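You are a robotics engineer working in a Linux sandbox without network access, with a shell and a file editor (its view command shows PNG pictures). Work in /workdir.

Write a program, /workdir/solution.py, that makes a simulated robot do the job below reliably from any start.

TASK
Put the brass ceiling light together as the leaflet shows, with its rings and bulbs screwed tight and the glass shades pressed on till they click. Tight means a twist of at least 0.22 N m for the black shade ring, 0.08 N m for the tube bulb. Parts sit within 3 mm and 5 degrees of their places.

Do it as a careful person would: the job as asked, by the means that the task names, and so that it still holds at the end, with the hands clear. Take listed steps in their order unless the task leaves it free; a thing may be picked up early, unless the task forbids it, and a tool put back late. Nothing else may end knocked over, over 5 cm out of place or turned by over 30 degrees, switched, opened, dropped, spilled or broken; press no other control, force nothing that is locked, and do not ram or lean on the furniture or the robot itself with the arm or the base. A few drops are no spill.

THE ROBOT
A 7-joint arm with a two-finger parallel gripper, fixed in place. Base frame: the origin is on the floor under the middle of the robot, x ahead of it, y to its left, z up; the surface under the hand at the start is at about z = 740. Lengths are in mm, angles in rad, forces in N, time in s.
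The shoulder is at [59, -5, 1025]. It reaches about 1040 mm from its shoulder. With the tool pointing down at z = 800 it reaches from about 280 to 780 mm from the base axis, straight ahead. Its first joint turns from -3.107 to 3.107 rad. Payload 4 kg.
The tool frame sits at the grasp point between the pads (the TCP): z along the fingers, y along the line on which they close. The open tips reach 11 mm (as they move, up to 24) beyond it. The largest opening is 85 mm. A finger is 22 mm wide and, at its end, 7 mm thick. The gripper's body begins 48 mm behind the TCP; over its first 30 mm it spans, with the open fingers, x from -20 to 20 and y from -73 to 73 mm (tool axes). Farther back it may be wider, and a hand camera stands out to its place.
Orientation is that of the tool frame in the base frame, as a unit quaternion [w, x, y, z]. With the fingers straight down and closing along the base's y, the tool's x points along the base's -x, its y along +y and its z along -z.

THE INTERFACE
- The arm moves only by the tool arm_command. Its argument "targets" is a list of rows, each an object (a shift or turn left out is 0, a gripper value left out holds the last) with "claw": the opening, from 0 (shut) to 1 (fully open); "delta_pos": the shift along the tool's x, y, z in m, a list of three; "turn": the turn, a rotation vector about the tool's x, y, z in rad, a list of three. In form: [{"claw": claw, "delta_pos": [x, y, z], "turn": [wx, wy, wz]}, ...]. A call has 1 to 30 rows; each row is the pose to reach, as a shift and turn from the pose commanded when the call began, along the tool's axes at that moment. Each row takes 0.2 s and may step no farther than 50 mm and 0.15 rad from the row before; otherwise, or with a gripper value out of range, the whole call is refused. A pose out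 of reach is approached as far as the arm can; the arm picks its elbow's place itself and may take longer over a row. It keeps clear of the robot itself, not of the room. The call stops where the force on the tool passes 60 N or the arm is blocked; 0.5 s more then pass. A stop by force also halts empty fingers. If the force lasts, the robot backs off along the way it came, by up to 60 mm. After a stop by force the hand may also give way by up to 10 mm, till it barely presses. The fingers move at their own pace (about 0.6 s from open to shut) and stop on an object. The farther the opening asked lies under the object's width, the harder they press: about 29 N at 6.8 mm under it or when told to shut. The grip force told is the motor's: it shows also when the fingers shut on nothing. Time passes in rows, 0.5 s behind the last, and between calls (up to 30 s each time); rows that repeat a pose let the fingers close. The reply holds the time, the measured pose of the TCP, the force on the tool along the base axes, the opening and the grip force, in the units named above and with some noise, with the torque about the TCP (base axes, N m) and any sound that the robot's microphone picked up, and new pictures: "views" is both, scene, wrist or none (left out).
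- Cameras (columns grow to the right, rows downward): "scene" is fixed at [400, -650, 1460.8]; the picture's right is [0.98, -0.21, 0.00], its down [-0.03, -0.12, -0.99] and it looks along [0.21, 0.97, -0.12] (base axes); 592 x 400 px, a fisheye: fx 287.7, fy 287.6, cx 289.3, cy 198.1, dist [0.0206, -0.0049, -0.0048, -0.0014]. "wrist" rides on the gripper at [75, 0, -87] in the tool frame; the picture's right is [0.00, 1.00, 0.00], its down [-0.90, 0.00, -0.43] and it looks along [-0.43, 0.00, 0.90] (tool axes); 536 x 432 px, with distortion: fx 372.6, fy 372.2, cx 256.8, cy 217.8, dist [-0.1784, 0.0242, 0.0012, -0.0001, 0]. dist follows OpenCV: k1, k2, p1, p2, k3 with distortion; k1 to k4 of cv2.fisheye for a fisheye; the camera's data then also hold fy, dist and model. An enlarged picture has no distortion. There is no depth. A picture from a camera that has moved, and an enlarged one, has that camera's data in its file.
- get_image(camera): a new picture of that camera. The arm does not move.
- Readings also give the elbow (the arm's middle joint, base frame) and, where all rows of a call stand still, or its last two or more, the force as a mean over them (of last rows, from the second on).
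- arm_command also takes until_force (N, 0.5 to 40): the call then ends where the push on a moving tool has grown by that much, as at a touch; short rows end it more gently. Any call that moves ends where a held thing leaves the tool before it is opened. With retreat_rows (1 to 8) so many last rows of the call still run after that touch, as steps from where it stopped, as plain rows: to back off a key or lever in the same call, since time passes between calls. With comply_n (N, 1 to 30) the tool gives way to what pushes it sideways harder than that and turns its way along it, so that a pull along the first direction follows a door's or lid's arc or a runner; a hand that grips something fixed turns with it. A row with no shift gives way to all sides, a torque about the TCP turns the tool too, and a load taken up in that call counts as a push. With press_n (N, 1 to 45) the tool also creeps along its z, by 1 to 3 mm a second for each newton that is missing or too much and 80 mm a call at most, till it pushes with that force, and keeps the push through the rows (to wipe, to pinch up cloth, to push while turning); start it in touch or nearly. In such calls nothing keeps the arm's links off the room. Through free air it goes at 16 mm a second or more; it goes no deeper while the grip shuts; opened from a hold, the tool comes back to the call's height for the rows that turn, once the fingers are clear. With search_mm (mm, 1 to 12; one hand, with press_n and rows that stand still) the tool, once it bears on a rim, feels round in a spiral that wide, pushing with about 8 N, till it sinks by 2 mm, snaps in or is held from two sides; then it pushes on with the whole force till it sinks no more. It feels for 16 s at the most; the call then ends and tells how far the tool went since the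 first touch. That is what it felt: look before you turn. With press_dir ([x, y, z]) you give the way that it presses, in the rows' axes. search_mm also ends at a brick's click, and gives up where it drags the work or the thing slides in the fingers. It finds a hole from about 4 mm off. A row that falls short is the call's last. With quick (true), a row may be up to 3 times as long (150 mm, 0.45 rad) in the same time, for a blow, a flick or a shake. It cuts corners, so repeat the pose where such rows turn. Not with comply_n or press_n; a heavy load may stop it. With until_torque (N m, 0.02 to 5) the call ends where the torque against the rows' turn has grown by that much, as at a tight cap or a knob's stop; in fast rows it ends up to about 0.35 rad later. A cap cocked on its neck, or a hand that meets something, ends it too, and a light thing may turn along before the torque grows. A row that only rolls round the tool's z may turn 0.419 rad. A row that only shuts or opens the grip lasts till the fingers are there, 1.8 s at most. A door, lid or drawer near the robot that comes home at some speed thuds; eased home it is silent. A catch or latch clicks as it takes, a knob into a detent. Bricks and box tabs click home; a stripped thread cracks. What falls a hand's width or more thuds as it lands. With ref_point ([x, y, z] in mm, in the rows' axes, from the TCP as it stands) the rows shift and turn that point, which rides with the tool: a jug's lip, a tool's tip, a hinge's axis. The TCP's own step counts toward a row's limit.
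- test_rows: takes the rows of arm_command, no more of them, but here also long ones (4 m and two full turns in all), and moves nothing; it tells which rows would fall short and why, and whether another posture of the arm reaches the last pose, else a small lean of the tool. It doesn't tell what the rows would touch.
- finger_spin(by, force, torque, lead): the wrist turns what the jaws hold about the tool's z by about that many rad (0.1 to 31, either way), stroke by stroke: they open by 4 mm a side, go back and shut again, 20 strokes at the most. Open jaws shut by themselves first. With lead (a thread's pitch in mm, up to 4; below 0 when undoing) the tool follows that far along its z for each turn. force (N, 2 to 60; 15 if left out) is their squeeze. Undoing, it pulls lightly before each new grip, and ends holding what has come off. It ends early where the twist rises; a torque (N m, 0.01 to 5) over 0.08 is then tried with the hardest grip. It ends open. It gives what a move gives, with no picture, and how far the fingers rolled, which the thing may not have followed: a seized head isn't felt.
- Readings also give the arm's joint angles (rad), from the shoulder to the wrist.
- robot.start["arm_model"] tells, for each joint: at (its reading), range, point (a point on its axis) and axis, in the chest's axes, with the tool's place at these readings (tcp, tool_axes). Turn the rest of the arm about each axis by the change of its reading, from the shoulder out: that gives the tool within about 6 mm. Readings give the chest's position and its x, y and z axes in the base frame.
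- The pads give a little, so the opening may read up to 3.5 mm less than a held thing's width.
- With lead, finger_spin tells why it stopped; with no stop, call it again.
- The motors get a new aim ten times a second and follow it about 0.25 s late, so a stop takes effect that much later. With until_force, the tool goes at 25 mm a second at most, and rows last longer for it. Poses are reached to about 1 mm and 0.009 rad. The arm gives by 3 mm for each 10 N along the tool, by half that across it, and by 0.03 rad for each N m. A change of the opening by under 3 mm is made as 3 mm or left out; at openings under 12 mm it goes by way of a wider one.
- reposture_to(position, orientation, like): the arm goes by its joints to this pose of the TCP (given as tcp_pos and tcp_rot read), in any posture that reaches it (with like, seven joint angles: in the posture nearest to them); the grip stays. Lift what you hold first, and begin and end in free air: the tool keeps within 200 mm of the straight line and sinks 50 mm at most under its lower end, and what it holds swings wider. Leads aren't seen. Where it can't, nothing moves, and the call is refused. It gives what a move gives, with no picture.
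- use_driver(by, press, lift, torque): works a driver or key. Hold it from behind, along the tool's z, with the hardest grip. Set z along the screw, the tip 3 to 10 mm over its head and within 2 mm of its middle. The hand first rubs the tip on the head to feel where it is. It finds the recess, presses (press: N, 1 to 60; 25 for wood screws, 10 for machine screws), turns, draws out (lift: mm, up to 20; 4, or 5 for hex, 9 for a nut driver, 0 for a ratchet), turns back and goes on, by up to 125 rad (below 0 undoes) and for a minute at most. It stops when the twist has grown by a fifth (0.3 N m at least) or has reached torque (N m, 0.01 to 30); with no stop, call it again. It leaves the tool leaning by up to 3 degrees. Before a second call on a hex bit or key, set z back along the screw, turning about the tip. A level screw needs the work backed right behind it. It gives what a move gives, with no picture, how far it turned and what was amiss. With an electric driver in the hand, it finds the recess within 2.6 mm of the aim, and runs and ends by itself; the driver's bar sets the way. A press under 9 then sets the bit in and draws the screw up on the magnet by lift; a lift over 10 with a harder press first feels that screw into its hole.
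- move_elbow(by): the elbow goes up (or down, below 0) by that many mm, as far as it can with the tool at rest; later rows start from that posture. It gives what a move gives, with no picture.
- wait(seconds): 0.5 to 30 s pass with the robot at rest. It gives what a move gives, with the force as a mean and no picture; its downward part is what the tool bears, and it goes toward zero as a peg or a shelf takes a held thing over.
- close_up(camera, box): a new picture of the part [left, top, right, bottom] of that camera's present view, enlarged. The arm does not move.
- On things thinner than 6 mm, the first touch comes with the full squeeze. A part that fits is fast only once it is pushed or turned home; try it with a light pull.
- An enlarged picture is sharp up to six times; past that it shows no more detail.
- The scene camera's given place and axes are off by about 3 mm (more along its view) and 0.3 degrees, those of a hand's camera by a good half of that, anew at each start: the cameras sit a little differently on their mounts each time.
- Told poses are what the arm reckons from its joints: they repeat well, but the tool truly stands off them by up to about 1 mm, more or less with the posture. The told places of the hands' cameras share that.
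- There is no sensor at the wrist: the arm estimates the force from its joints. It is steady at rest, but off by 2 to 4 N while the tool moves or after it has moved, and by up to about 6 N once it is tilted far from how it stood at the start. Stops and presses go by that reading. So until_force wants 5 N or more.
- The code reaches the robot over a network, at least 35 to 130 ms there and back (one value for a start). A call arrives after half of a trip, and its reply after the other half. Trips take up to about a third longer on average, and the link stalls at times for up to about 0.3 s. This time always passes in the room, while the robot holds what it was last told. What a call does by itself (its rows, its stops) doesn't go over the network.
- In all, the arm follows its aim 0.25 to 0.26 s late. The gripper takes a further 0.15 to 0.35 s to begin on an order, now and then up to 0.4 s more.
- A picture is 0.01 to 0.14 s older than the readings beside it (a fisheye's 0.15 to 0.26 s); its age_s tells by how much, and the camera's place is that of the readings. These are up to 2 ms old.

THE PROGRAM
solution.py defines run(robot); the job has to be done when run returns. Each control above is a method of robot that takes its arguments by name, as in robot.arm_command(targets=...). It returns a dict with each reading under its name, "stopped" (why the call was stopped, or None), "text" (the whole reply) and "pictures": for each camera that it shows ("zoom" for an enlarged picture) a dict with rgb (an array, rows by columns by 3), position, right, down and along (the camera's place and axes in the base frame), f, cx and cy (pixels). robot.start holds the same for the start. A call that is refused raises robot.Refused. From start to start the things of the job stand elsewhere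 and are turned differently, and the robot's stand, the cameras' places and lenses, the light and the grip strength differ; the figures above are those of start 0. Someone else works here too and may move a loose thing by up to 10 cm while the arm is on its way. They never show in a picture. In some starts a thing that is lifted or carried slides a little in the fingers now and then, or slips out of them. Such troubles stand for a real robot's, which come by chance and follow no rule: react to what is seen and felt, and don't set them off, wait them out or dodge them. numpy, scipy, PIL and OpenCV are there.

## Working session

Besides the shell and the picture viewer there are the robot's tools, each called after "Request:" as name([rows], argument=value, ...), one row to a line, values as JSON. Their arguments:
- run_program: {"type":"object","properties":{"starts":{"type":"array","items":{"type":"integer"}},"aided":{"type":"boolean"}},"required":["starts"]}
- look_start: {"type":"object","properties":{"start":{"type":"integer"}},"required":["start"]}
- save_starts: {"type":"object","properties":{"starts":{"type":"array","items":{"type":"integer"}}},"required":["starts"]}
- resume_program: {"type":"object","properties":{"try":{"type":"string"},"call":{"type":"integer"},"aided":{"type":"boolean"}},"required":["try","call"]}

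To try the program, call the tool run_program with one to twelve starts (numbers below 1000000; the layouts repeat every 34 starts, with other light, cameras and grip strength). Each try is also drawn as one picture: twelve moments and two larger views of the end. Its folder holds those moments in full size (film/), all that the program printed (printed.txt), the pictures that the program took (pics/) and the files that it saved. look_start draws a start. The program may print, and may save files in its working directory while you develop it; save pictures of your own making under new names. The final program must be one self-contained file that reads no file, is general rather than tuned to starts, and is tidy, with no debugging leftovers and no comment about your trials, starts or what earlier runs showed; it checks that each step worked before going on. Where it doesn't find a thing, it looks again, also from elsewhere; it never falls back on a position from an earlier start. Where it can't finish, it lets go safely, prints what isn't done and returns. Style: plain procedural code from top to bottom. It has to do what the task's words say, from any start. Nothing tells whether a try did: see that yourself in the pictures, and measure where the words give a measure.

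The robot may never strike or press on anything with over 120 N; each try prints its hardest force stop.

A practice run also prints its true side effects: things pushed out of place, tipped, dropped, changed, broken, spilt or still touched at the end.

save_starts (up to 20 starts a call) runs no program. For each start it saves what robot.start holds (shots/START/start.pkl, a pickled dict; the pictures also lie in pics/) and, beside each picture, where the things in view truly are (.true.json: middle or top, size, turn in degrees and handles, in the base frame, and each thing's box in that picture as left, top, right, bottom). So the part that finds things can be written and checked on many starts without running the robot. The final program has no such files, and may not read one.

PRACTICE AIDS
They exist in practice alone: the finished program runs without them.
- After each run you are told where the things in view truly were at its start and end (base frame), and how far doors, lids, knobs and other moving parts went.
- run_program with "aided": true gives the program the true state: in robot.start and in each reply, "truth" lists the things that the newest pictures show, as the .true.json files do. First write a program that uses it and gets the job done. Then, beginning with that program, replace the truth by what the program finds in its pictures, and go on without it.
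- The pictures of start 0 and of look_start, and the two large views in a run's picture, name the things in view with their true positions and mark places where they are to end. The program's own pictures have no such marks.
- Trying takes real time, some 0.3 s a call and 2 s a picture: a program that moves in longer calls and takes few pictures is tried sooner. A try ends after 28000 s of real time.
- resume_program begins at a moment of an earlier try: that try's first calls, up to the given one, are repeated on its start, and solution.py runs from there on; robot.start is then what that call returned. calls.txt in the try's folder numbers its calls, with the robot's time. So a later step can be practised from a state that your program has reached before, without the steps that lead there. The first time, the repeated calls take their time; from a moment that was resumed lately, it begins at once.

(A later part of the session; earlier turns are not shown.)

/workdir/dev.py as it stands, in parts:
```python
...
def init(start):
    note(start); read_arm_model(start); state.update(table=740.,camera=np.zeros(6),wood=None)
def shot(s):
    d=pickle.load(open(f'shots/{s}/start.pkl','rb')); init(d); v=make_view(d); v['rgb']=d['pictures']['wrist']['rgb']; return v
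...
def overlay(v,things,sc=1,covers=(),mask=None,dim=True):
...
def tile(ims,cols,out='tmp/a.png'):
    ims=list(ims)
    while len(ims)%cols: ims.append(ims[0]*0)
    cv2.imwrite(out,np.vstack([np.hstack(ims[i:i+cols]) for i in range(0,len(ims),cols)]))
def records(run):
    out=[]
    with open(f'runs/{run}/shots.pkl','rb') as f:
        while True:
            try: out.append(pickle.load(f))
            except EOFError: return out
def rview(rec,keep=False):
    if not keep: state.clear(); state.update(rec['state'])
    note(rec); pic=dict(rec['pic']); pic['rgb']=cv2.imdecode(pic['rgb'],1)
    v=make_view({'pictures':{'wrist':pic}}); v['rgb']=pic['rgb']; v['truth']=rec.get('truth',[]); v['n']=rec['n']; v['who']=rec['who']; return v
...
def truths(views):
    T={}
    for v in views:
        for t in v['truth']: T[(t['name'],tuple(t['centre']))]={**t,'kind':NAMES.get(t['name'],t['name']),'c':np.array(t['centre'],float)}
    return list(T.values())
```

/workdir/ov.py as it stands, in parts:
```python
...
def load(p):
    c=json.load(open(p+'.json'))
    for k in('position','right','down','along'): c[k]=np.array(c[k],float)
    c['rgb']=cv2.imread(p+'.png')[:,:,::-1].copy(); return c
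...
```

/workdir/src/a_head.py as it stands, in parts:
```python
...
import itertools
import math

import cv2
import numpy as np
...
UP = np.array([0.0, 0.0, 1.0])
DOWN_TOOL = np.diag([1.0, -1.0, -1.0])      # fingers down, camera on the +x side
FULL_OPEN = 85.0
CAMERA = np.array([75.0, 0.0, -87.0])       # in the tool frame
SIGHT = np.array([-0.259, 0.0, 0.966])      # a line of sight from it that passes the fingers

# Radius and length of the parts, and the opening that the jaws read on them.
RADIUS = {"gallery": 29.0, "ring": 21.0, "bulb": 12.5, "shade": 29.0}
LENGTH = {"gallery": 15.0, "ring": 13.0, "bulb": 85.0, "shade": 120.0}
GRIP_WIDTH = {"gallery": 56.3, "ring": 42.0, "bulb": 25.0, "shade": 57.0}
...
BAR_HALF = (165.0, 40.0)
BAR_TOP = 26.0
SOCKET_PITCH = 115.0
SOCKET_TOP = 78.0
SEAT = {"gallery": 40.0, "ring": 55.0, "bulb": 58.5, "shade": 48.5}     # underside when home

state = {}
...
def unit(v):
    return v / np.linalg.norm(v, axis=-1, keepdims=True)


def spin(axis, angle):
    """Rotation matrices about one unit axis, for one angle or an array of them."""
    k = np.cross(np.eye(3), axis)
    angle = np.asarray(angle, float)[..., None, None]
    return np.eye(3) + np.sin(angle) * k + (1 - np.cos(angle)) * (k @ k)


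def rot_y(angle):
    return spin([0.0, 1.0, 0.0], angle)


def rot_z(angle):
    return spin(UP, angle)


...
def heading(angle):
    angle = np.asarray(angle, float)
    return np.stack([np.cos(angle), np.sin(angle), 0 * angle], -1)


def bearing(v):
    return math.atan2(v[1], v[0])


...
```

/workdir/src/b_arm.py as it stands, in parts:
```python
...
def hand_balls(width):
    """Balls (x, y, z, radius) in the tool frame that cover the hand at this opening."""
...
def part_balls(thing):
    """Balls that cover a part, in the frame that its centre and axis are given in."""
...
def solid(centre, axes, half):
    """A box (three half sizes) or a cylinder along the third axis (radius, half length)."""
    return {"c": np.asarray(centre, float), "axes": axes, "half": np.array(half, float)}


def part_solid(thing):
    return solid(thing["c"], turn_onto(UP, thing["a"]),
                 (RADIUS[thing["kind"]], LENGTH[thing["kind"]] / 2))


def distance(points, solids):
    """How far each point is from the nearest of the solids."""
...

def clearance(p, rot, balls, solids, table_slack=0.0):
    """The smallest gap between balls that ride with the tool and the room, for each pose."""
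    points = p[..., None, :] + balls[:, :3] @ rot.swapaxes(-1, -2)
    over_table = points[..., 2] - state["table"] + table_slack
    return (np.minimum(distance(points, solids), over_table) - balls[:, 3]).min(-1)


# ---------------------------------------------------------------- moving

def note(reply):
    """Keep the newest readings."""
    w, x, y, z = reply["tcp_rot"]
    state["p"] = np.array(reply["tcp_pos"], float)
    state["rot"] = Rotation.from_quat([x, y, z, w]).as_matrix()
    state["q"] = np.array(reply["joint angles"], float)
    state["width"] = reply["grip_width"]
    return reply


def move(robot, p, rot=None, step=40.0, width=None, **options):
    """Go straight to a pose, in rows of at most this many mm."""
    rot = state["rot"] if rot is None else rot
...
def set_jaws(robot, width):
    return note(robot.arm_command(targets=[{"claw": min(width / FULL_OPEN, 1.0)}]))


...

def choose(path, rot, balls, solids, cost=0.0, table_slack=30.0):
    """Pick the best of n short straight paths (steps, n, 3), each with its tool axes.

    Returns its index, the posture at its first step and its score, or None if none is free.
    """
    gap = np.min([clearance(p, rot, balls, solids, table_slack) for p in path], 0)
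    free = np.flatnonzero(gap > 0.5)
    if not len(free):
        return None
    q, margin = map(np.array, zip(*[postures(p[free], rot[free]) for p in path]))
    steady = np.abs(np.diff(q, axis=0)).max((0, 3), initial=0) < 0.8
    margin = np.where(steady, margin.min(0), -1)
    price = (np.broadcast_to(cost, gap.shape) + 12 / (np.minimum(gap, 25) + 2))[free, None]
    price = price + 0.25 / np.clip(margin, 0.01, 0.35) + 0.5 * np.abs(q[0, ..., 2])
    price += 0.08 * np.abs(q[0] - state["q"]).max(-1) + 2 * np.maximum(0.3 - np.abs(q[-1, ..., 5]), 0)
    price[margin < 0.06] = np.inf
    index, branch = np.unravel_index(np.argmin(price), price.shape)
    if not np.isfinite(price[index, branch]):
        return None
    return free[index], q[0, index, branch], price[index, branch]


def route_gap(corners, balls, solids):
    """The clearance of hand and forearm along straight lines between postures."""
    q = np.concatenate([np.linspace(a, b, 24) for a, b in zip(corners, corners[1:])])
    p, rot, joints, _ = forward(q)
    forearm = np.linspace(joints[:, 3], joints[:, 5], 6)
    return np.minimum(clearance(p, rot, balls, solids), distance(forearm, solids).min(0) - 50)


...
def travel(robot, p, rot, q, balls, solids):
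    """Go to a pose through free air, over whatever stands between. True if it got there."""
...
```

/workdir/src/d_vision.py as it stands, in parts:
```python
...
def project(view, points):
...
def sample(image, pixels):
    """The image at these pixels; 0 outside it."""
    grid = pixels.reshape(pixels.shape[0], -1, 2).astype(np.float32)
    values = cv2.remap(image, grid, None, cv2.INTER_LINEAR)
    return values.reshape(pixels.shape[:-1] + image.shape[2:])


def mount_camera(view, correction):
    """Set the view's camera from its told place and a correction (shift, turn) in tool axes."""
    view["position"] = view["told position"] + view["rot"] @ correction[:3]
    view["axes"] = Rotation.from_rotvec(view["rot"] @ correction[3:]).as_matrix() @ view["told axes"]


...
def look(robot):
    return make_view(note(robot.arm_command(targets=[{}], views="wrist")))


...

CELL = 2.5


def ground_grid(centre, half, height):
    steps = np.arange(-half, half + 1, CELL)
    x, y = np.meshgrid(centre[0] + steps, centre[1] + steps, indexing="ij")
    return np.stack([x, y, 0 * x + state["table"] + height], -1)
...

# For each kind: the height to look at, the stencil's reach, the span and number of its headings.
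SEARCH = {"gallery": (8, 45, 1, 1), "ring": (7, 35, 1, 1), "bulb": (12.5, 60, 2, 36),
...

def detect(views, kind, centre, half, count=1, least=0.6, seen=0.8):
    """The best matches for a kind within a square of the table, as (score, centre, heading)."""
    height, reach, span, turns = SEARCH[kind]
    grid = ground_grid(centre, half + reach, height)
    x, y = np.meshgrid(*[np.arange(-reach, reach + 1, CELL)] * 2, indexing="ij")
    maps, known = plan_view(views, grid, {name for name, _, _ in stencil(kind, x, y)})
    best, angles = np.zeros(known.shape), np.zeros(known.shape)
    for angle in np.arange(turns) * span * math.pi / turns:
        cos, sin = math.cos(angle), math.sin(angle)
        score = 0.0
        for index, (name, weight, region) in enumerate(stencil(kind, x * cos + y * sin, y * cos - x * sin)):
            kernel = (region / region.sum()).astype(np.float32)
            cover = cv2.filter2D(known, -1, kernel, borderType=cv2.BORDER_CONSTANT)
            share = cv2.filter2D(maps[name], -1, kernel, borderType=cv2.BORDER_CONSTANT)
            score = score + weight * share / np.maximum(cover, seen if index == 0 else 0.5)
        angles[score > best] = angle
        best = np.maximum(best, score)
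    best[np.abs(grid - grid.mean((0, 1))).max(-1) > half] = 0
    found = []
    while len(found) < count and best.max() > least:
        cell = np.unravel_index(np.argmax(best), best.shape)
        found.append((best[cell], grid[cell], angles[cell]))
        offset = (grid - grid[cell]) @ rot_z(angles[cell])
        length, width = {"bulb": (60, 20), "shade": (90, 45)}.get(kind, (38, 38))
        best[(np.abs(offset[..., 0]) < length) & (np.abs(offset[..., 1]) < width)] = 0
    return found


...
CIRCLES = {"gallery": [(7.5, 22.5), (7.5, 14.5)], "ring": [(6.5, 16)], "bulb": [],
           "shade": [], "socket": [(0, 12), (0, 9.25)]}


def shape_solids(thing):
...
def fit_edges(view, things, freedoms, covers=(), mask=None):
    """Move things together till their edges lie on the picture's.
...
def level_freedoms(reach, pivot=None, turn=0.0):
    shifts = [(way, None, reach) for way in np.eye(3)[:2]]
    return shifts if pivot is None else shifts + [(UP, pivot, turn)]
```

View /workdir/tmp/a.png

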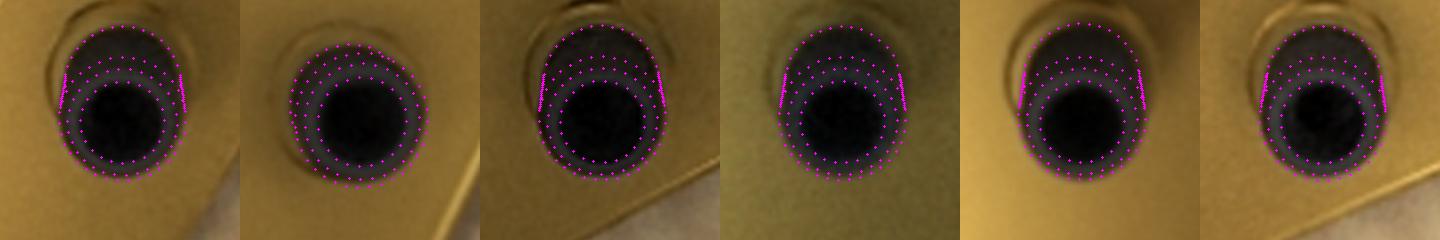

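```bash
cd /workdir && python3 - <<'E'
s=open('src/a_head.py').read()
s=s.replace('''# Radius and length''','''ORDER = ("gallery", "ring", "bulb", "shade")

# Radius and length''')
s=s.replace('''SEAT = {"gallery": 40.0, "ring": 55.0, "bulb": 58.5, "shade": 48.5}     # underside when home
''','''
# A part's underside when it is home, when it is only put on, and when it passes over its socket.
SEAT = {"gallery": 40.0, "ring": 55.0, "bulb": 58.5, "shade": 48.5}
REST = {"gallery": 40.0, "ring": 64.0, "bulb": 66.5, "shade": 50.0}
PASS = {"gallery": 100.0, "ring": 100.0, "bulb": 100.0, "shade": 165.0}

# Squeeze (N), twist (N m) and pitch for screwing.
THREAD = {"ring": {"force": 20, "torque": 0.3, "lead": 3.0},
          "bulb": {"force": 15, "torque": 0.12, "lead": 2.8}}
''')
open('src/a_head.py','w').write(s)

s=open('src/b_arm.py').read()
old=s[s.index('def clearance('):s.index('# ---------------------------------------------------------------- moving')]
s=s.replace(old,'''def clearance(p, rot, balls, solids, finger_slack=0.0):
    """The smallest gap between balls that ride with the tool and the room, for each pose."""
    points = p[..., None, :] + balls[:, :3] @ rot.swapaxes(-1, -2)
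    over_table = points[..., 2] - state["table"] + finger_slack * (balls[:, 3] < 10)
    return (np.minimum(distance(points, solids), over_table) - balls[:, 3]).min(-1)


''')
old=s[s.index('def choose('):s.index('def route_gap(')]
s=s.replace(old,'''def choose(path, rots, balls, solids, cost=0.0):
    """Pick the best of n short paths, given as places (steps, n, 3) and tool axes.

    Returns its index, the posture at its first step and its price, or None if none is free.
    """
    path = np.array(path)
    rots = np.broadcast_to(rots, path.shape + (3,))
    q, margin = map(np.array, zip(*map(postures, path, rots)))
    steady = np.abs(np.diff(q, axis=0)).max((0, 3), initial=0) < 1.0
    margin = np.where(steady, margin.min(0), -1)
    reached = margin.max(1) > 0.06
    gap = np.zeros(len(reached))
    gap[reached] = clearance(path[:, reached], rots[:, reached], balls, solids, 30.0).min(0)
    price = (cost + 12 / (np.clip(gap, 0, 25) + 2))[:, None] + 0.25 / np.clip(margin, 0.01, 0.35)
    price += 0.5 * np.abs(q[0, ..., 2]) + 0.08 * np.abs(q[0] - state["q"]).max(-1)
    price += 2 * np.maximum(0.3 - np.abs(q[..., 5]).min(0), 0)
    price[(margin <= 0.06) | (gap[:, None] < 0.5)] = np.inf
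    index, branch = np.unravel_index(np.argmin(price), price.shape)
    if not np.isfinite(price[index, branch]):
        return None
    return index, q[0, index, branch], price[index, branch]


''')
s=s.replace('''    """Keep the newest readings."""''','''    """Keep the newest readings, and notice a click or a part that has left the fingers."""''')
s=s.replace('''    state["width"] = reply["grip_width"]
''','''    state["width"] = reply["grip_width"]
    if state["held"] and state["width"] < GRIP_WIDTH[state["held"]["kind"]] - 8:
        state.update(held=None, stale=True)
    for sound in re.findall("snap|pop", str(reply.get("heard"))):
        state["clicked"] = sound == "snap"
''')
open('src/b_arm.py','w').write(s)
s=open('src/a_head.py').read().replace('import math\n','import math\nimport re\n'); open('src/a_head.py','w').write(s)
s=open('dev.py').read().replace("    note(start); read","    state['held']=None; note(start); read"); open('dev.py','w').write(s)
E
git init -q 2>/dev/null; rm src/c_grasp.py
cat > src/e_scene.py <<'E'


# ---------------------------------------------------------------- what is known of the table

def socket(index):
    bar = state["bar"]
    top = bar["c"] + (index - 1) * SOCKET_PITCH * heading(bar["yaw"]) + SOCKET_TOP * UP
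    return {"kind": "socket", "c": top, "a": UP}


def on_socket(index, kind, underside):
    rise = underside + LENGTH[kind] / 2 - SOCKET_TOP
    return {"kind": kind, "c": socket(index)["c"] + rise * UP, "a": UP}


def stack(index):
    """A socket and the parts that are on it."""
    return [socket(index)] + [on_socket(index, *entry) for entry in state["stacks"][index].items()]


def free_sockets(kind):
    return [index for index in range(3) if kind not in state["stacks"][index]]


def fixed_solids():
    bar = state["bar"]
    solids = [solid(bar["c"], rot_z(bar["yaw"]), (*BAR_HALF, BAR_TOP)), *state["furniture"].values()]
    for index in range(3):
        solids.append(solid(socket(index)["c"] - 39 * UP, np.eye(3), (15, 39)))
        solids += [part_solid(thing) for thing in stack(index)[1:]]
    return solids


def obstacles(without=None):
    """Solids for all that stands on the table; one tall slab as long as it hasn't been seen."""
    if not state["overview"]:
        return [solid([0, 0, state["table"]], np.eye(3), (2000, 290))]
    return fixed_solids() + [part_solid(thing) for thing in state["loose"] if thing is not without]


def riding_balls():
    """Balls that cover the hand and what it holds."""
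    balls = hand_balls(state["width"])
    return np.vstack([balls, part_balls(state["held"])]) if state["held"] else balls


def go(robot, p, rot, q):
    return travel(robot, p, rot, q, riding_balls(), obstacles())


def table_point(azimuth, radius):
    return radius * heading(azimuth) + state["table"] * UP


def outward(point):
    return bearing(point - state["arm"]["shoulder"])


def leaned(rots, point, degrees):
    """Tool axes with the fingers tipped away from the robot by each of these angles."""
    leans = spin(heading(outward(point) - math.pi / 2), np.radians(degrees))
    return (leans[:, None] @ rots).reshape(-1, 3, 3)


# ---------------------------------------------------------------- looking

def inspect(robot, point, reach, turn=None, slant=0.0):
    """Look down at a point from this far, with the tool turned so from outward. None if it can't."""
    turns = np.arange(12) * math.pi / 6 if turn is None else np.array([turn])
    rots = leaned(rot_z(outward(point) + turns) @ DOWN_TOOL, point, np.arange(-20, 61, 10))
    places = point - rots @ (CAMERA + reach * SIGHT)
    cost = 6 * (np.arccos(-(rots @ SIGHT)[:, 2]) - slant) ** 2 - 0.1 * (rots * state["rot"]).sum((1, 2))
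    best = choose([places], rots, riding_balls() + [0, 0, 0, 10], obstacles(), cost)
    return look(robot) if best and go(robot, places[best[0]], rots[best[0]], best[1]) else None


def fit_bar(view, reach):
    """Correct the bar's place by the sockets and what is on them. True if they were seen."""
    things = [stack(index) for index in range(3)]
    fitted, strength = fit_edges(view, sum(things, []),
                                 level_freedoms(reach, state["bar"]["c"], reach / 150))
    if strength < 0.42:
        return False
    first, middle, last = [thing["c"] for thing in fitted if thing["kind"] == "socket"]
    state["bar"] = {"c": middle - SOCKET_TOP * UP, "yaw": bearing(last - first)}
    return True


def find_bar(robot):
    """Look over the table till the light bar shows. True if it did."""
    first = bearing(state["bar"]["c"] if state["bar"] else state["p"])
    views = []
    for radius, offset in itertools.product((620, 780, 460), (0, 0.5, -0.5, 1, -1, 1.5, -1.5)):
        point = table_point(first + offset, radius)
        views = [*views[-2:], *filter(None, [inspect(robot, point, 540, 0.0)])]
        for _, centre, yaw in detect(views, "bar", point, 300, least=0.6) if views else []:
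            if state["bar"] and math.cos(yaw - state["bar"]["yaw"]) < 0:
                yaw += math.pi
            state["bar"] = {"c": np.r_[centre[:2], state["table"]], "yaw": yaw}
            view = inspect(robot, centre, 470, 0.0)
            if view and fit_bar(view, 10):
                around = state["bar"]["c"] + heading(np.arange(0, 6.3, 0.02)) * (195, 70, 0) @ rot_z(-yaw)
                pixels = project(view, around)
                state["wood"] = np.median(sample(view["logs"], pixels)[sample(view["open"], pixels) > 0.99], 0)
                return True
    return False


def find_furniture(views):
    """The bulb rack and the leaflet, which the hand has to keep off."""
    for _, centre, yaw in detect(views, "rack", state["bar"]["c"], 420, least=0.55):
        state["furniture"]["rack"] = solid(centre - 22 * UP, rot_z(yaw), (92, 30, 28))
    for _, foot, yaw in detect(views, "leaflet", state["bar"]["c"], 380, least=0.65):
        axes = rot_z(yaw) @ rot_y(0.5)
        state["furniture"]["leaflet"] = solid(foot + axes @ (57, 0, 130), axes, (60, 218, 178))


def measure(view, thing, reach):
    """A thing on the table moved onto its edges in the picture, and how strong those are."""
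    turns = (thing["c"], reach / 50) if lying(thing) else ()
    [thing], strength = fit_edges(view, [thing], level_freedoms(reach, *turns))
    return thing, strength


def lying(thing):
    return abs(thing["a"][2]) < 0.6


def spot_parts(view):
    """The loose parts in one picture, each with a score."""
    ahead = view["axes"][:, 2]
    middle = view["position"] + ahead * (state["table"] - view["position"][2]) / ahead[2]
    fixed, found = fixed_solids(), []
    for name in (*ORDER, "standing shade"):
        kind = name.split()[-1]
        if not free_sockets(kind):
            continue
        for score, centre, angle in detect([view], name, middle, 360, count=5, least=0.65):
            thing = {"kind": kind, "c": centre, "a": heading(angle) if name in ORDER[2:] else UP}
            sight = np.linspace(centre, view["position"], 120)
            if distance(sight, fixed).min() < 3:
                continue
            thing, strength = measure(view, thing, 20 if kind == "shade" else 9)
            if strength > CLEAR_EDGES[kind]:
                steep = unit(view["position"] - centre)[2]
                found.append({**thing, "score": score + 2 * strength + steep})
    return found


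def survey(robot, wide=False):
    """Find the bar and all that lies around it afresh. True if the bar was found."""
    if not state["held"]:
        set_jaws(robot, FULL_OPEN)
    if not find_bar(robot):
        return False
    azimuth, views = bearing(state["bar"]["c"]), []
    offsets = [-1.1, -0.8, -0.4, 0.1, 0.4, 0.8, 1.1] if wide else [-0.55, 0.0, 0.55]
    for radius, way in ((500, 1), (800, -1)):
        for offset in offsets[::way]:
            views += filter(None, [inspect(robot, table_point(azimuth + offset, radius), 470, 0.0)])
    if not views:
        return False
    find_furniture(views)
    state.update(overview=views, loose=[], stale=False)
    for thing in sorted(sum(map(spot_parts, views), []), key=lambda thing: -thing["score"]):
        if distance(thing["c"], [part_solid(known) for known in state["loose"]]) > 6:
            state["loose"].append(thing)
    return True


def calibrate(robot):
    """Find the camera's true mount and the table's height from the sockets, seen from all sides."""
    sightings = []
    for turn in (2.1, 0.7, -0.7, -2.1):
        view = inspect(robot, socket(1)["c"], 300, turn)
        for index in range(3) if view else []:
            [seen], strength = fit_edges(view, [socket(index)], level_freedoms(5))
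            if strength > 0.6:
                sightings.append((view, index, project(view, seen["c"])))
    guess = np.r_[np.zeros(6), state["bar"]["c"], state["bar"]["yaw"]]
    spread = np.array([1.0, 1.0, 1.0, 0.002, 0.002, 0.002, 5.0, 5.0, 1.5, 0.03])

    def misses(steps):
        values = guess + steps * spread
        state.update(camera=values[:6], table=values[8], bar={"c": values[6:9], "yaw": values[9]})
        errors = [steps]
        for view, index, pixel in sightings:
            mount_camera(view, state["camera"])
            errors.append((project(view, socket(index)["c"]) - pixel) / 0.6)
        return np.concatenate(errors)

    misses(optimize.least_squares(misses, np.zeros(10), loss="soft_l1").x)
    for thing in state["loose"]:
        thing["c"][2] += state["table"] - guess[8]
E
python3 - <<'E'
s=open('/workdir/src/d_vision.py').read()
s=s.replace('''           "shade": [], "socket": [(0, 12), (0, 9.25)]}
''','''           "shade": [], "socket": [(0, 12), (0, 9.25)]}
CLEAR_EDGES = {"gallery": 0.3, "ring": 0.3, "bulb": 0.3, "shade": 0.3}
''')
open('/workdir/src/d_vision.py','w').write(s)
E
cat > tmp/t6.py <<'E'
exec(open('dev.py').read())
for s in (4,15,19,30,31,33):
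    R=records(f'019_start{s}'); state.clear(); state.update(R[-1]['state']); state['wood']=None; state['furniture']={}
    v=rview(R[6],True); assert fit_bar(v,10); yaw=state['bar']['yaw']
    around = state["bar"]["c"] + heading(np.arange(0, 6.3, 0.02)) * (195, 70, 0) @ rot_z(-yaw)
    pixels = project(v, around); state["wood"] = np.median(sample(v["logs"], pixels)[sample(v["open"], pixels) > 0.99], 0)
    V=[rview(r,True) for r in R[1:7]]; T=truths(V)
    t0=time.time(); find_furniture(V); t1=time.time(); F=sum(map(spot_parts,V),[]); t2=time.time()
    L=[]
    for thing in sorted(F, key=lambda thing: -thing["score"]):
        if distance(thing["c"], [part_solid(known) for known in L]) > 6: L.append(thing)
    print(s,state['wood'],list(state['furniture']),len(F),len(L),round(t1-t0,1),round(t2-t1,1))
    for k in ORDER:
        o=''
        for t in L:
            if t['kind']!=k: continue
            b=min((x for x in T if x['kind']==k),key=lambda x:np.linalg.norm(x['c']-t['c'])); e=np.linalg.norm(b['c']-t['c'])
            o+=f" {t['score']:.2f}/{e:.1f}"+(f"/{(math.degrees(bearing(t['a']))-b['yaw']+90)%180-90:.0f}" if lying(t) else '')
        print('   ',k,o)
    pickle.dump({**state,'loose':L,'overview':V},open(f'tmp/state{s}.pkl','wb'))
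E
python3 tmp/t6.py
```

```text
4 [4.72 0.19 0.34] ['rack', 'leaflet'] 50 17 9.3 18.3
    gallery  3.59/1.3 3.58/3.0 3.56/2.5
    ring  3.51/1.5 3.46/2.4 3.45/2.7
    bulb  3.25/1.9/1 3.22/2.6/-2 3.12/1.1/0 2.70/31.3/53 2.43/22.4/-73 2.36/47.4/-71
    shade  3.43/2.9/74 3.39/1.6/-90 3.29/0.1/89 2.83/54.6 2.65/69.4Traceback (most recent call last):
  File "/workdir/tmp/t6.py", line 4, in <module>
    v=rview(R[6],True); assert fit_bar(v,10); yaw=state['bar']['yaw']
                               ~~~~~~~^^^^^^
AssertionError
```

```bash
cd /workdir && cat > tmp/t7.py <<'E'
exec(open('dev.py').read())
for s in (15,):
    R=records(f'019_start{s}'); state.clear(); state.update(R[-1]['state']); state['wood']=None; state['furniture']={}
    print(state['bar'],R[6]['truth'][0])
    v=rview(R[6],True); print(v['n'],v['who'],v['p'])
    f,st=fit_edges(v,[socket(k) for k in range(3)],level_freedoms(10,state['bar']['c'],10/150)); print(st,f)
    tile([overlay(v,[f],2)],1)
E
python3 tmp/t7.py
```

```text
{'c': array([671.97,  -3.45, 740.  ]), 'yaw': np.float64(1.6755160819145563)} {'name': 'brass light bar', 'centre': [667.0, 54.0, 779.0], 'size': [330.0, 80.0, 78.0], 'yaw': -84.0, 'tilt': 0, 'foot_top_z': [740.0, 818.0]}
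15 inspect/look [ 502.6   -2.6 1109.4]
0.17642699 [{'kind': 'socket', 'c': array([ 691.07, -114.78,  818.  ]), 'a': array([0., 0., 1.])}, {'kind': 'socket', 'c': array([679.62,  -0.35, 818.  ]), 'a': array([0., 0., 1.])}, {'kind': 'socket', 'c': array([668.16, 114.08, 818.  ]), 'a': array([0., 0., 1.])}]
```

View /workdir/tmp/a.png

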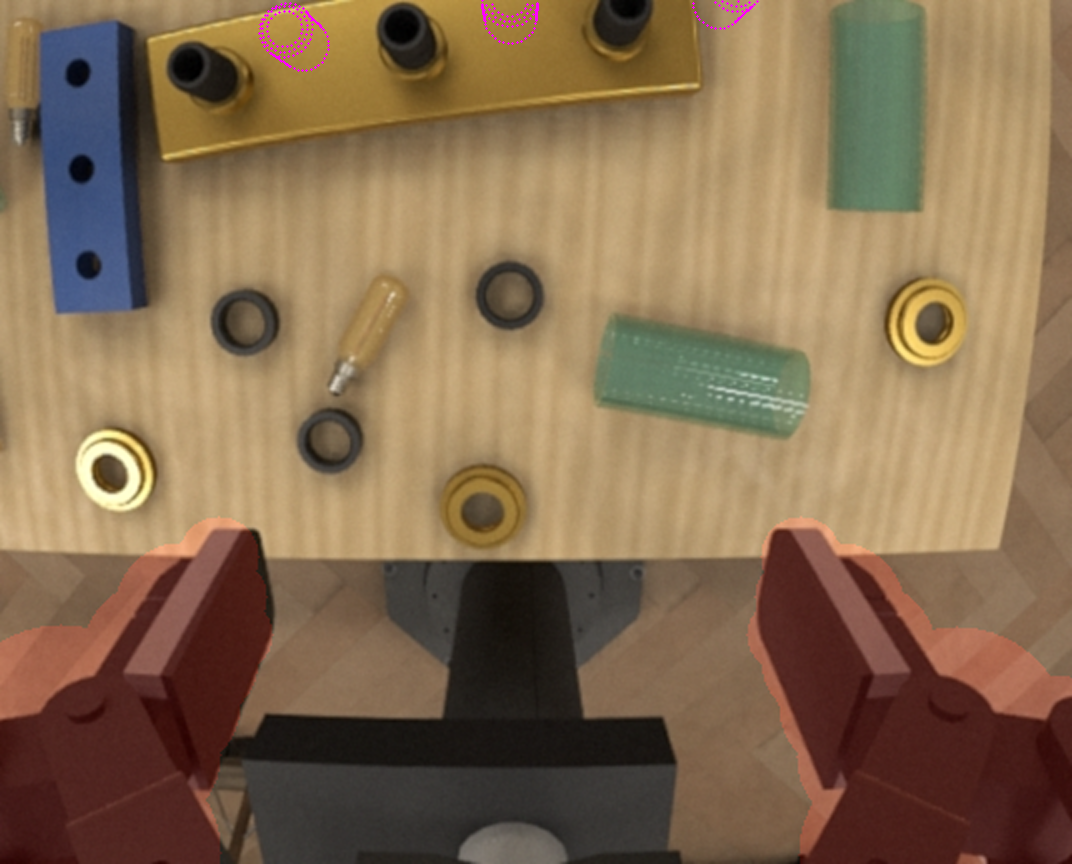

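```bash
cd /workdir && python3 - <<'E'
s=open('src/d_vision.py').read()
s=s.replace('''CELL = 2.5


def ground_grid(centre, half, height):
    steps = np.arange(-half, half + 1, CELL)
''','''def ground_grid(centre, half, height, cell):
    steps = np.arange(-half, half + 1, cell)
''')
old=s[s.index('# For each kind: the height'):s.index('def detect(')]
s=s.replace(old,'''# For each kind: the height to look at, the size of a cell, the stencil's reach, and the span
# (in half turns) and number of its headings.
SEARCH = {"gallery": (8, 3, 45, 1, 1), "ring": (7, 2.5, 35, 1, 1), "bulb": (12.5, 3, 60, 2, 32),
          "shade": (29, 5, 90, 1, 18), "standing shade": (60, 5, 55, 1, 1), "bar": (20, 4, 196, 1, 60),
          "rack": (22, 4, 112, 1, 36), "leaflet": (0, 4, 256, 2, 120)}


''')
s=s.replace('''    height, reach, span, turns = SEARCH[kind]
    grid = ground_grid(centre, half + reach, height)
    x, y = np.meshgrid(*[np.arange(-reach, reach + 1, CELL)] * 2, indexing="ij")''','''    height, cell, reach, span, turns = SEARCH[kind]
    grid = ground_grid(centre, half + reach, height, cell)
    x, y = np.meshgrid(*[np.arange(-reach, reach + 1, cell)] * 2, indexing="ij")''')
s=s.replace('''        cell = np.unravel_index(np.argmax(best), best.shape)
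        found.append((best[cell], grid[cell], angles[cell]))
        offset = (grid - grid[cell]) @ rot_z(angles[cell])''','''        peak = np.unravel_index(np.argmax(best), best.shape)
        found.append((best[peak], grid[peak].copy(), angles[peak]))
        offset = (grid - grid[peak]) @ rot_z(angles[peak])''')
open('src/d_vision.py','w').write(s)

s=open('src/e_scene.py').read()
old=s[s.index('def find_bar('):s.index('def find_furniture(')]
s=s.replace(old,'''def spot_bar(view, near):
    """Find the bar within reach of a point and take the wood's colour from around it."""
    before = state["bar"]
    for _, centre, yaw in detect([view], "bar", near, 130, least=0.55):
        if before and math.cos(yaw - before["yaw"]) < 0:
            yaw += math.pi
        state["bar"] = {"c": np.r_[centre[:2], state["table"]], "yaw": yaw}
        if fit_bar(view, 12):
            around = heading(np.arange(0, 2 * math.pi, 0.02)) * (220, 75, 0) @ rot_z(-yaw)
            pixels = project(view, state["bar"]["c"] + around)
            state["wood"] = np.median(sample(view["logs"], pixels)[sample(view["open"], pixels) > 0.99], 0)
            return True
    state["bar"] = before
    return False


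def find_bar(robot):
    """Look over the table till the light bar shows. True if it did."""
    first = bearing(state["bar"]["c"] if state["bar"] else state["p"])
    for radius, offset in itertools.product((620, 780, 460), (0, 0.4, -0.4, 0.8, -0.8, 1.3, -1.3)):
        point = table_point(first + offset, radius)
        view = inspect(robot, point, 540, 0.0)
        for _, centre, _ in detect([view], "bar", point, 300, least=0.55) if view else []:
            view = inspect(robot, centre, 470, 0.0)
            if view and spot_bar(view, centre):
                return True
    return False


''')
s=s.replace('''                found.append({**thing, "score": score + 2 * strength + steep})
    return found
''','''                found.append({**thing, "score": score + 2 * strength + steep, "sight": sight})
    return found


def merge_parts(found):
    """The best of the parts found, without those that overlap or show through a better one."""
    parts = []
    for thing in sorted(found, key=lambda thing: -thing["score"]):
        known, balls = [part_solid(part) for part in parts], part_balls(thing)
        if (distance(thing["sight"], known).min() > 2
                and (distance(balls[:, :3], known) - balls[:, 3]).min() > -10):
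            parts.append(thing)
    return parts
''')
s=s.replace('''            sight = np.linspace(centre, view["position"], 120)
''','''            sight = centre + np.arange(5 - SEARCH[name][0], 400, 4)[:, None] * unit(view["position"] - centre)
''')
old=s[s.index('    state.update(overview=views'):s.index('def calibrate(')]
s=s.replace(old,'''    state.update(overview=views, loose=merge_parts(sum(map(spot_parts, views), [])), stale=False)
    return True


''')
open('src/e_scene.py','w').write(s)
E
cat > tmp/t6.py <<'E'
exec(open('dev.py').read())
_m=measure
def measure(v,t,r):
    t,st=_m(v,t,r); t['st']=st; t['det']=v['n']; return t,st
for s in (4,15,19,30,31,33):
    R=records(f'019_start{s}'); state.clear(); state.update(R[-1]['state']); state['wood']=None; state['furniture']={}
    v=rview(R[3],True); assert spot_bar(v,state['bar']['c'])
    V=[rview(r,True) for r in R[1:7]]; T=truths(V)
    t0=time.time(); find_furniture(V); t1=time.time(); F=sum(map(spot_parts,V),[]); t2=time.time()
    L=merge_parts(F)
    print(s,state['wood'],list(state['furniture']),len(F),len(L),round(t1-t0,1),round(t2-t1,1))
    for k in ORDER:
        o=''
        for t in L:
            if t['kind']!=k: continue
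            b=min((x for x in T if x['kind']==k),key=lambda x:np.linalg.norm(x['c']-t['c'])); e=np.linalg.norm(b['c']-t['c'])
            o+=f" {t['score']:.2f}/{t['st']:.2f}/{e:.1f}"+(f"/{(math.degrees(bearing(t['a']))-b['yaw']+90)%180-90:.0f}" if lying(t) else '')
        print('   ',k,o)
    pickle.dump({**state,'loose':L,'overview':V},open(f'tmp/state{s}.pkl','wb'))
E
python3 tmp/t6.py
```

```text
4 [4.81 0.18 0.34] ['rack', 'leaflet'] 47 12 4.7 10.4
    gallery  3.59/0.68/1.2 3.57/0.66/3.1 3.56/0.72/2.6
    ring  3.51/0.69/1.5 3.46/0.70/2.4 3.45/0.71/2.7
    bulb  3.21/0.52/2.3/1 3.17/0.51/1.3/-2 3.16/0.52/2.6/-1
    shade  3.42/0.60/2.9/74 3.39/0.60/1.6/-90 3.28/0.55/0.1/89
15 [5.08 0.16 0.31] ['rack', 'leaflet'] 57 16 5.1 11.1
    gallery  3.53/0.69/3.9 3.51/0.64/2.3 3.50/0.61/1.2
    ring  3.47/0.66/2.7 3.46/0.69/3.3 3.45/0.67/2.7
    bulb  3.33/0.62/1.0/7 3.30/0.51/1.9/-2 3.22/0.52/2.2/1 2.68/0.40/485.7/21 2.62/0.44/521.5/31 2.60/0.46/568.2/32 2.57/0.48/662.2/33
    shade  3.34/0.56/1.7/-89 3.30/0.56/3.0/65 3.23/0.53/1.8/-88
19 [4.84 0.16 0.3 ] ['rack', 'leaflet'] 44 12 5.3 10.1
    gallery  3.61/0.70/2.0 3.60/0.74/1.4 3.55/0.66/2.3
    ring  3.59/0.72/1.4 3.58/0.71/1.0 3.51/0.74/2.2
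    bulb  3.33/0.54/1.5/-1 3.32/0.54/1.9/-2 3.19/0.58/2.0/0
    shade  3.43/0.60/0.7/90 3.41/0.60/1.3/88 3.40/0.59/0.8/72
30 [4.84 0.08 0.24] ['rack', 'leaflet'] 53 13 4.7 9.9
    gallery  3.47/0.61/1.7 3.46/0.60/2.6 3.41/0.63/2.2
    ring  3.44/0.66/3.1 3.39/0.66/1.2 3.35/0.66/2.1
    bulb  3.32/0.50/1.9/-1 3.15/0.53/1.4/2 3.03/0.52/0.8/-2 2.65/0.39/503.2/80
    shade  3.29/0.56/0.3/85 3.11/0.60/1.8/-2 2.72/0.47/2.8
31 [4.83 0.19 0.31] ['rack', 'leaflet'] 48 13 4.9 10.4
    gallery  3.50/0.62/1.6 3.47/0.62/3.5 3.47/0.62/2.2
    ring  3.52/0.67/3.4 3.51/0.68/3.2 3.47/0.67/3.7
    bulb  3.27/0.50/1.7/-4 3.20/0.52/2.7/-0 3.00/0.47/4.0/1 2.91/0.61/328.5/-79
    shade  3.33/0.54/3.4/-72 3.33/0.55/3.0/88 3.24/0.59/3.4/-87
33 [4.97 0.16 0.3 ] ['rack', 'leaflet'] 49 12 4.8 10.2
    gallery  3.53/0.62/1.5 3.51/0.74/3.2 3.19/0.72/3.0
    ring  3.50/0.69/3.0 3.40/0.67/2.2 3.37/0.71/2.0
    bulb  3.29/0.52/3.1/2 3.25/0.60/3.8/5 3.22/0.54/3.5/2
    shade  3.35/0.56/2.8/77 3.33/0.57/2.0/-89 3.32/0.57/1.7/90
```

```bash
cd /workdir && cat > tmp/t7.py <<'E'
exec(open('dev.py').read())
ims=[]
for s in (15,30,31):
    state.clear(); state.update(pickle.load(open(f'tmp/state{s}.pkl','rb')))
    for t in state['loose']:
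        if t['score']<2.95:
            v=[v for v in state['overview'] if v['n']==t['det']][0]
            im=overlay(v,[t],2,dim=False); u,w=(project(v,t['c'])*2).astype(int); im=cv2.copyMakeBorder(im,200,200,200,200,0)
            ims.append(im[w+50:w+350,u+50:u+350]); print(s,t['kind'],t['c'],t['score'])
tile(ims,4)
E
python3 tmp/t7.py
```

```text
15 bulb [ 589.32 -386.06  752.5 ] 2.675375580702091
15 bulb [ 710.27 -385.39  752.5 ] 2.615844291250782
15 bulb [ 807.12 -385.78  752.5 ] 2.5978733086866383
15 bulb [ 957.78 -385.56  752.5 ] 2.5651482500110174
30 shade [ 639.9  -325.07  800.  ] 2.7186645117967094
30 bulb [ 537.5  -482.54  752.5 ] 2.650227834029348
31 bulb [140.47 231.92 752.5 ] 2.913808534980899
```

View /workdir/tmp/a.png

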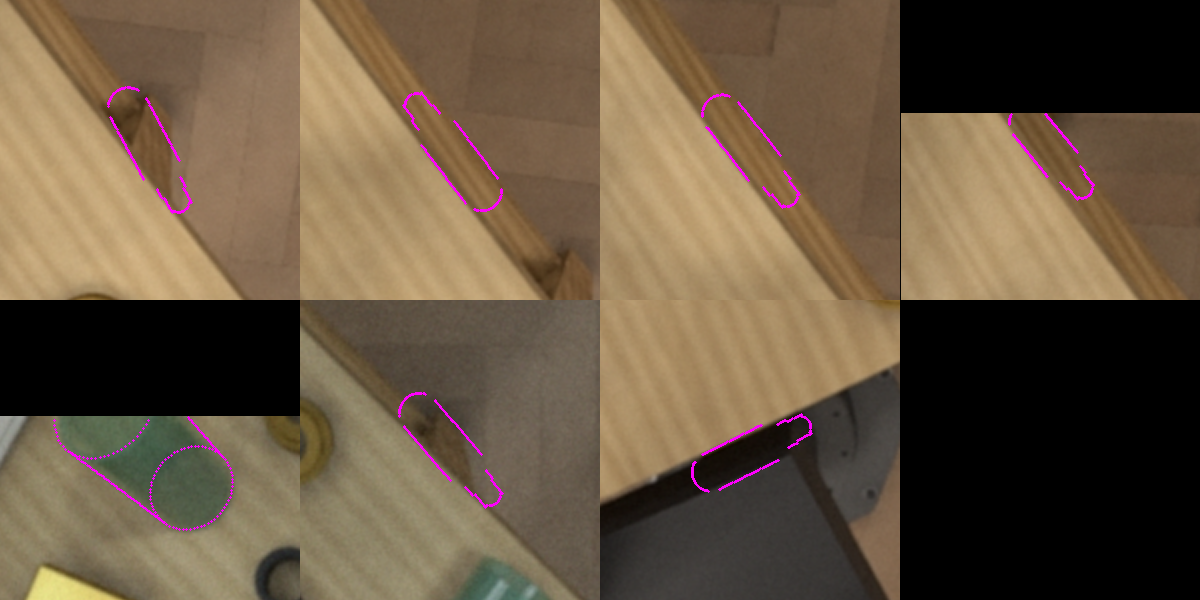

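```bash
cd /workdir && cat > tmp/t7.py <<'E'
exec(open('dev.py').read())
state.clear(); state.update(pickle.load(open(f'tmp/state30.pkl','rb')))
V=[rview(r,True) for r in records('019_start30')]+[shot(30),shot(64)]
for v in V:
    for name in ('shade','standing shade'):
      for sc,c,a in detect([v],name,np.array([600,-300,740.]),200,4,.3,.5):
        up=unit(v['position']-c)
        t1,s1=measure(v,{'kind':'shade','c':c+up*(769-c[2])/up[2],'a':heading(a)},20)
        t2,s2=measure(v,{'kind':'shade','c':c+up*(800-c[2])/up[2],'a':UP},25)
        print(v.get('n'),name[:5],round(sc,2),'STAND' if np.linalg.norm(t2['c']-[638,-323,800])<70 else 'lying',round(s1,2),round(s2,2),np.linalg.norm(t2['c']-[638,-323,800]).round(),up[2].round(2))
A=[]
for s in (4,15,19,30,31,33):
    state.clear(); state.update(pickle.load(open(f'tmp/state{s}.pkl','rb')))
    for t in state['loose']:
        if t['kind']=='bulb':
            v=[v for v in state['overview'] if v['n']==t['det']][0]
            P=t['c']+np.linspace(-12,35,20)[:,None,None]*t['a']+np.linspace(-9,9,7)[:,None]*np.cross(UP,t['a'])
            print(round(t['score'],1),np.percentile(sample(v['colour'],project(v,P))[...,0],[5,50,95]),end=' ')
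E
python3 tmp/t7.py
```

```text
4 shade 0.48 lying 0.31 0.24 197.0 0.74
4 shade 0.47 STAND 0.39 0.29 59.0 0.76
4 shade 0.38 lying 0.31 0.29 146.0 0.72
4 shade 0.33 lying 0.34 0.43 104.0 0.79
4 stand 0.7 lying 0.27 0.29 204.0 0.72
4 stand 0.67 STAND 0.39 0.29 59.0 0.76
4 stand 0.3 lying 0.26 0.25 198.0 0.79
4 stand 0.3 lying 0.37 0.15 253.0 0.89
7 shade 1.19 lying 0.56 0.34 213.0 0.97
7 shade 0.92 STAND 0.41 0.42 33.0 0.79
7 shade 0.46 STAND 0.39 0.41 58.0 0.82
7 shade 0.45 STAND 0.35 0.28 54.0 0.87
7 stand 1.05 lying 0.3 0.34 203.0 0.98
7 stand 0.99 lying 0.29 0.34 214.0 0.96
7 stand 0.96 STAND 0.4 0.47 3.0 0.81
7 stand 0.54 STAND 0.33 0.47 3.0 0.85
10 shade 1.21 lying 0.53 0.29 218.0 0.92
10 shade 0.49 STAND 0.34 0.47 3.0 0.88
10 shade 0.42 lying 0.34 0.29 245.0 0.91
10 shade 0.41 lying 0.29 0.34 210.0 0.95
10 stand 1.03 lying 0.3 0.34 228.0 0.94
10 stand 1.02 lying 0.25 0.31 217.0 0.9
10 stand 0.53 STAND 0.33 0.47 2.0 0.87
10 stand 0.42 STAND 0.3 0.48 3.0 0.9
12 shade 0.76 STAND 0.39 0.49 2.0 0.84
12 shade 0.37 STAND 0.28 0.29 59.0 0.85
12 shade 0.32 lying 0.45 0.48 82.0 0.81
12 shade 0.3 lying 0.16 0.19 144.0 0.84
12 stand 0.8 STAND 0.35 0.49 2.0 0.86
12 stand 0.58 STAND 0.44 0.39 23.0 0.82
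12 stand 0.3 lying 0.31 0.68 285.0 0.79
12 stand 0.3 lying 0.21 0.23 169.0 0.82
16 shade 0.3 lying 0.2 0.17 197.0 0.7
16 shade 0.3 lying 0.23 0.2 243.0 0.68
16 shade 0.3 lying 0.34 0.29 323.0 0.77
16 stand 0.3 lying 0.17 0.45 293.0 0.69
16 stand 0.3 lying 0.23 0.18 229.0 0.7
16 stand 0.3 lying 0.27 0.27 234.0 0.73
16 stand 0.3 lying 0.17 0.26 176.0 0.69
18 shade 1.23 lying 0.54 0.29 223.0 0.8
18 shade 0.77 STAND 0.41 0.47 1.0 0.84
18 shade 0.45 lying 0.27 0.25 182.0 0.84
18 shade 0.4 lying 0.22 0.24 167.0 0.8
18 stand 1.04 lying 0.25 0.29 222.0 0.82
18 stand 0.99 lying 0.27 0.32 218.0 0.79
18 stand 0.78 STAND 0.47 0.47 1.0 0.84
18 stand 0.52 lying 0.0 0.38 233.0 0.75
20 shade 0.31 STAND 0.24 0.47 3.0 0.87
20 shade 0.3 lying 0.22 0.43 284.0 0.96
20 shade 0.3 lying 0.23 0.21 201.0 0.99
20 stand 0.3 lying 0.39 0.41 288.0 0.95
20 stand 0.3 lying 0.44 0.24 190.0 0.99
22 shade 0.59 lying 0.25 0.27 223.0 0.78
22 shade 0.48 lying 0.58 0.26 199.0 0.76
22 shade 0.41 lying 0.26 0.23 187.0 0.84
22 shade 0.3 lying 0.37 0.42 285.0 0.84
22 stand 0.9 lying 0.33 0.26 192.0 0.79
22 stand 0.3 lying 0.25 0.33 259.0 0.79
22 stand 0.3 lying 0.27 0.42 285.0 0.87
22 stand 0.3 lying 0.24 0.18 190.0 0.93
24 shade 1.15 lying 0.57 0.26 166.0 0.67
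24 shade 0.87 STAND 0.42 0.49 1.0 0.78
24 shade 0.47 lying 0.28 0.35 115.0 0.73
24 shade 0.42 STAND 0.38 0.37 53.0 0.69
24 stand 1.17 lying 0.34 0.22 171.0 0.68
24 stand 0.96 STAND 0.36 0.49 3.0 0.76
24 stand 0.69 lying 0.34 0.0 183.0 0.65
24 stand 0.67 STAND 0.28 0.26 57.0 0.8
26 shade 0.91 STAND 0.44 0.51 3.0 0.72
26 shade 0.91 lying 0.32 0.31 185.0 0.7
26 shade 0.54 STAND 0.32 0.36 48.0 0.64
26 shade 0.41 lying 0.36 0.0 147.0 0.72
26 stand 1.14 lying 0.32 0.32 179.0 0.7
26 stand 0.88 STAND 0.31 0.51 3.0 0.72
26 stand 0.76 STAND 0.33 0.36 48.0 0.64
26 stand 0.68 STAND 0.33 0.31 58.0 0.76
None shade 0.3 lying 0.23 0.29 332.0 0.85
None shade 0.3 lying 0.24 0.22 242.0 0.79
None stand 0.3 lying 0.27 0.41 285.0 0.85
None stand 0.3 lying 0.28 0.18 227.0 0.77
None shade 0.3 lying 0.32 0.28 329.0 0.78
3.2 [-0.23 -0.11  0.06] 3.2 [-0.23 -0.1   0.37] 3.2 [-0.22 -0.09  0.04] 3.3 [-0.36 -0.21 -0.15] 3.3 [-0.24 -0.14 -0.05] 3.2 [-0.23 -0.12 -0.02] 2.7 [-1.   -0.62 -0.53] 2.6 [-0.54 -0.4  -0.32] 2.6 [-0.51 -0.42 -0.34] 2.6 [-0.65 -0.56 -0.47] 3.3 [-0.23 -0.1   0.02] 3.3 [-0.23 -0.14 -0.07] 3.2 [-0.3  -0.18  0.03] 3.3 [-0.23 -0.13 -0.05] 3.1 [-0.26 -0.11  0.04] 3.0 [-0.22 -0.11  0.07] 2.7 [-0.94 -0.65 -0.45] 3.3 [-0.18 -0.1  -0.03] 3.2 [-0.17 -0.05  0.09] 3.0 [-0.2  -0.1  -0.03] 2.9 [-2.16 -2.04 -1.72] 3.3 [-0.19 -0.08  0.09] 3.3 [-0.24 -0.13  0.09] 3.2 [-0.18 -0.08  0.1 ] 
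```

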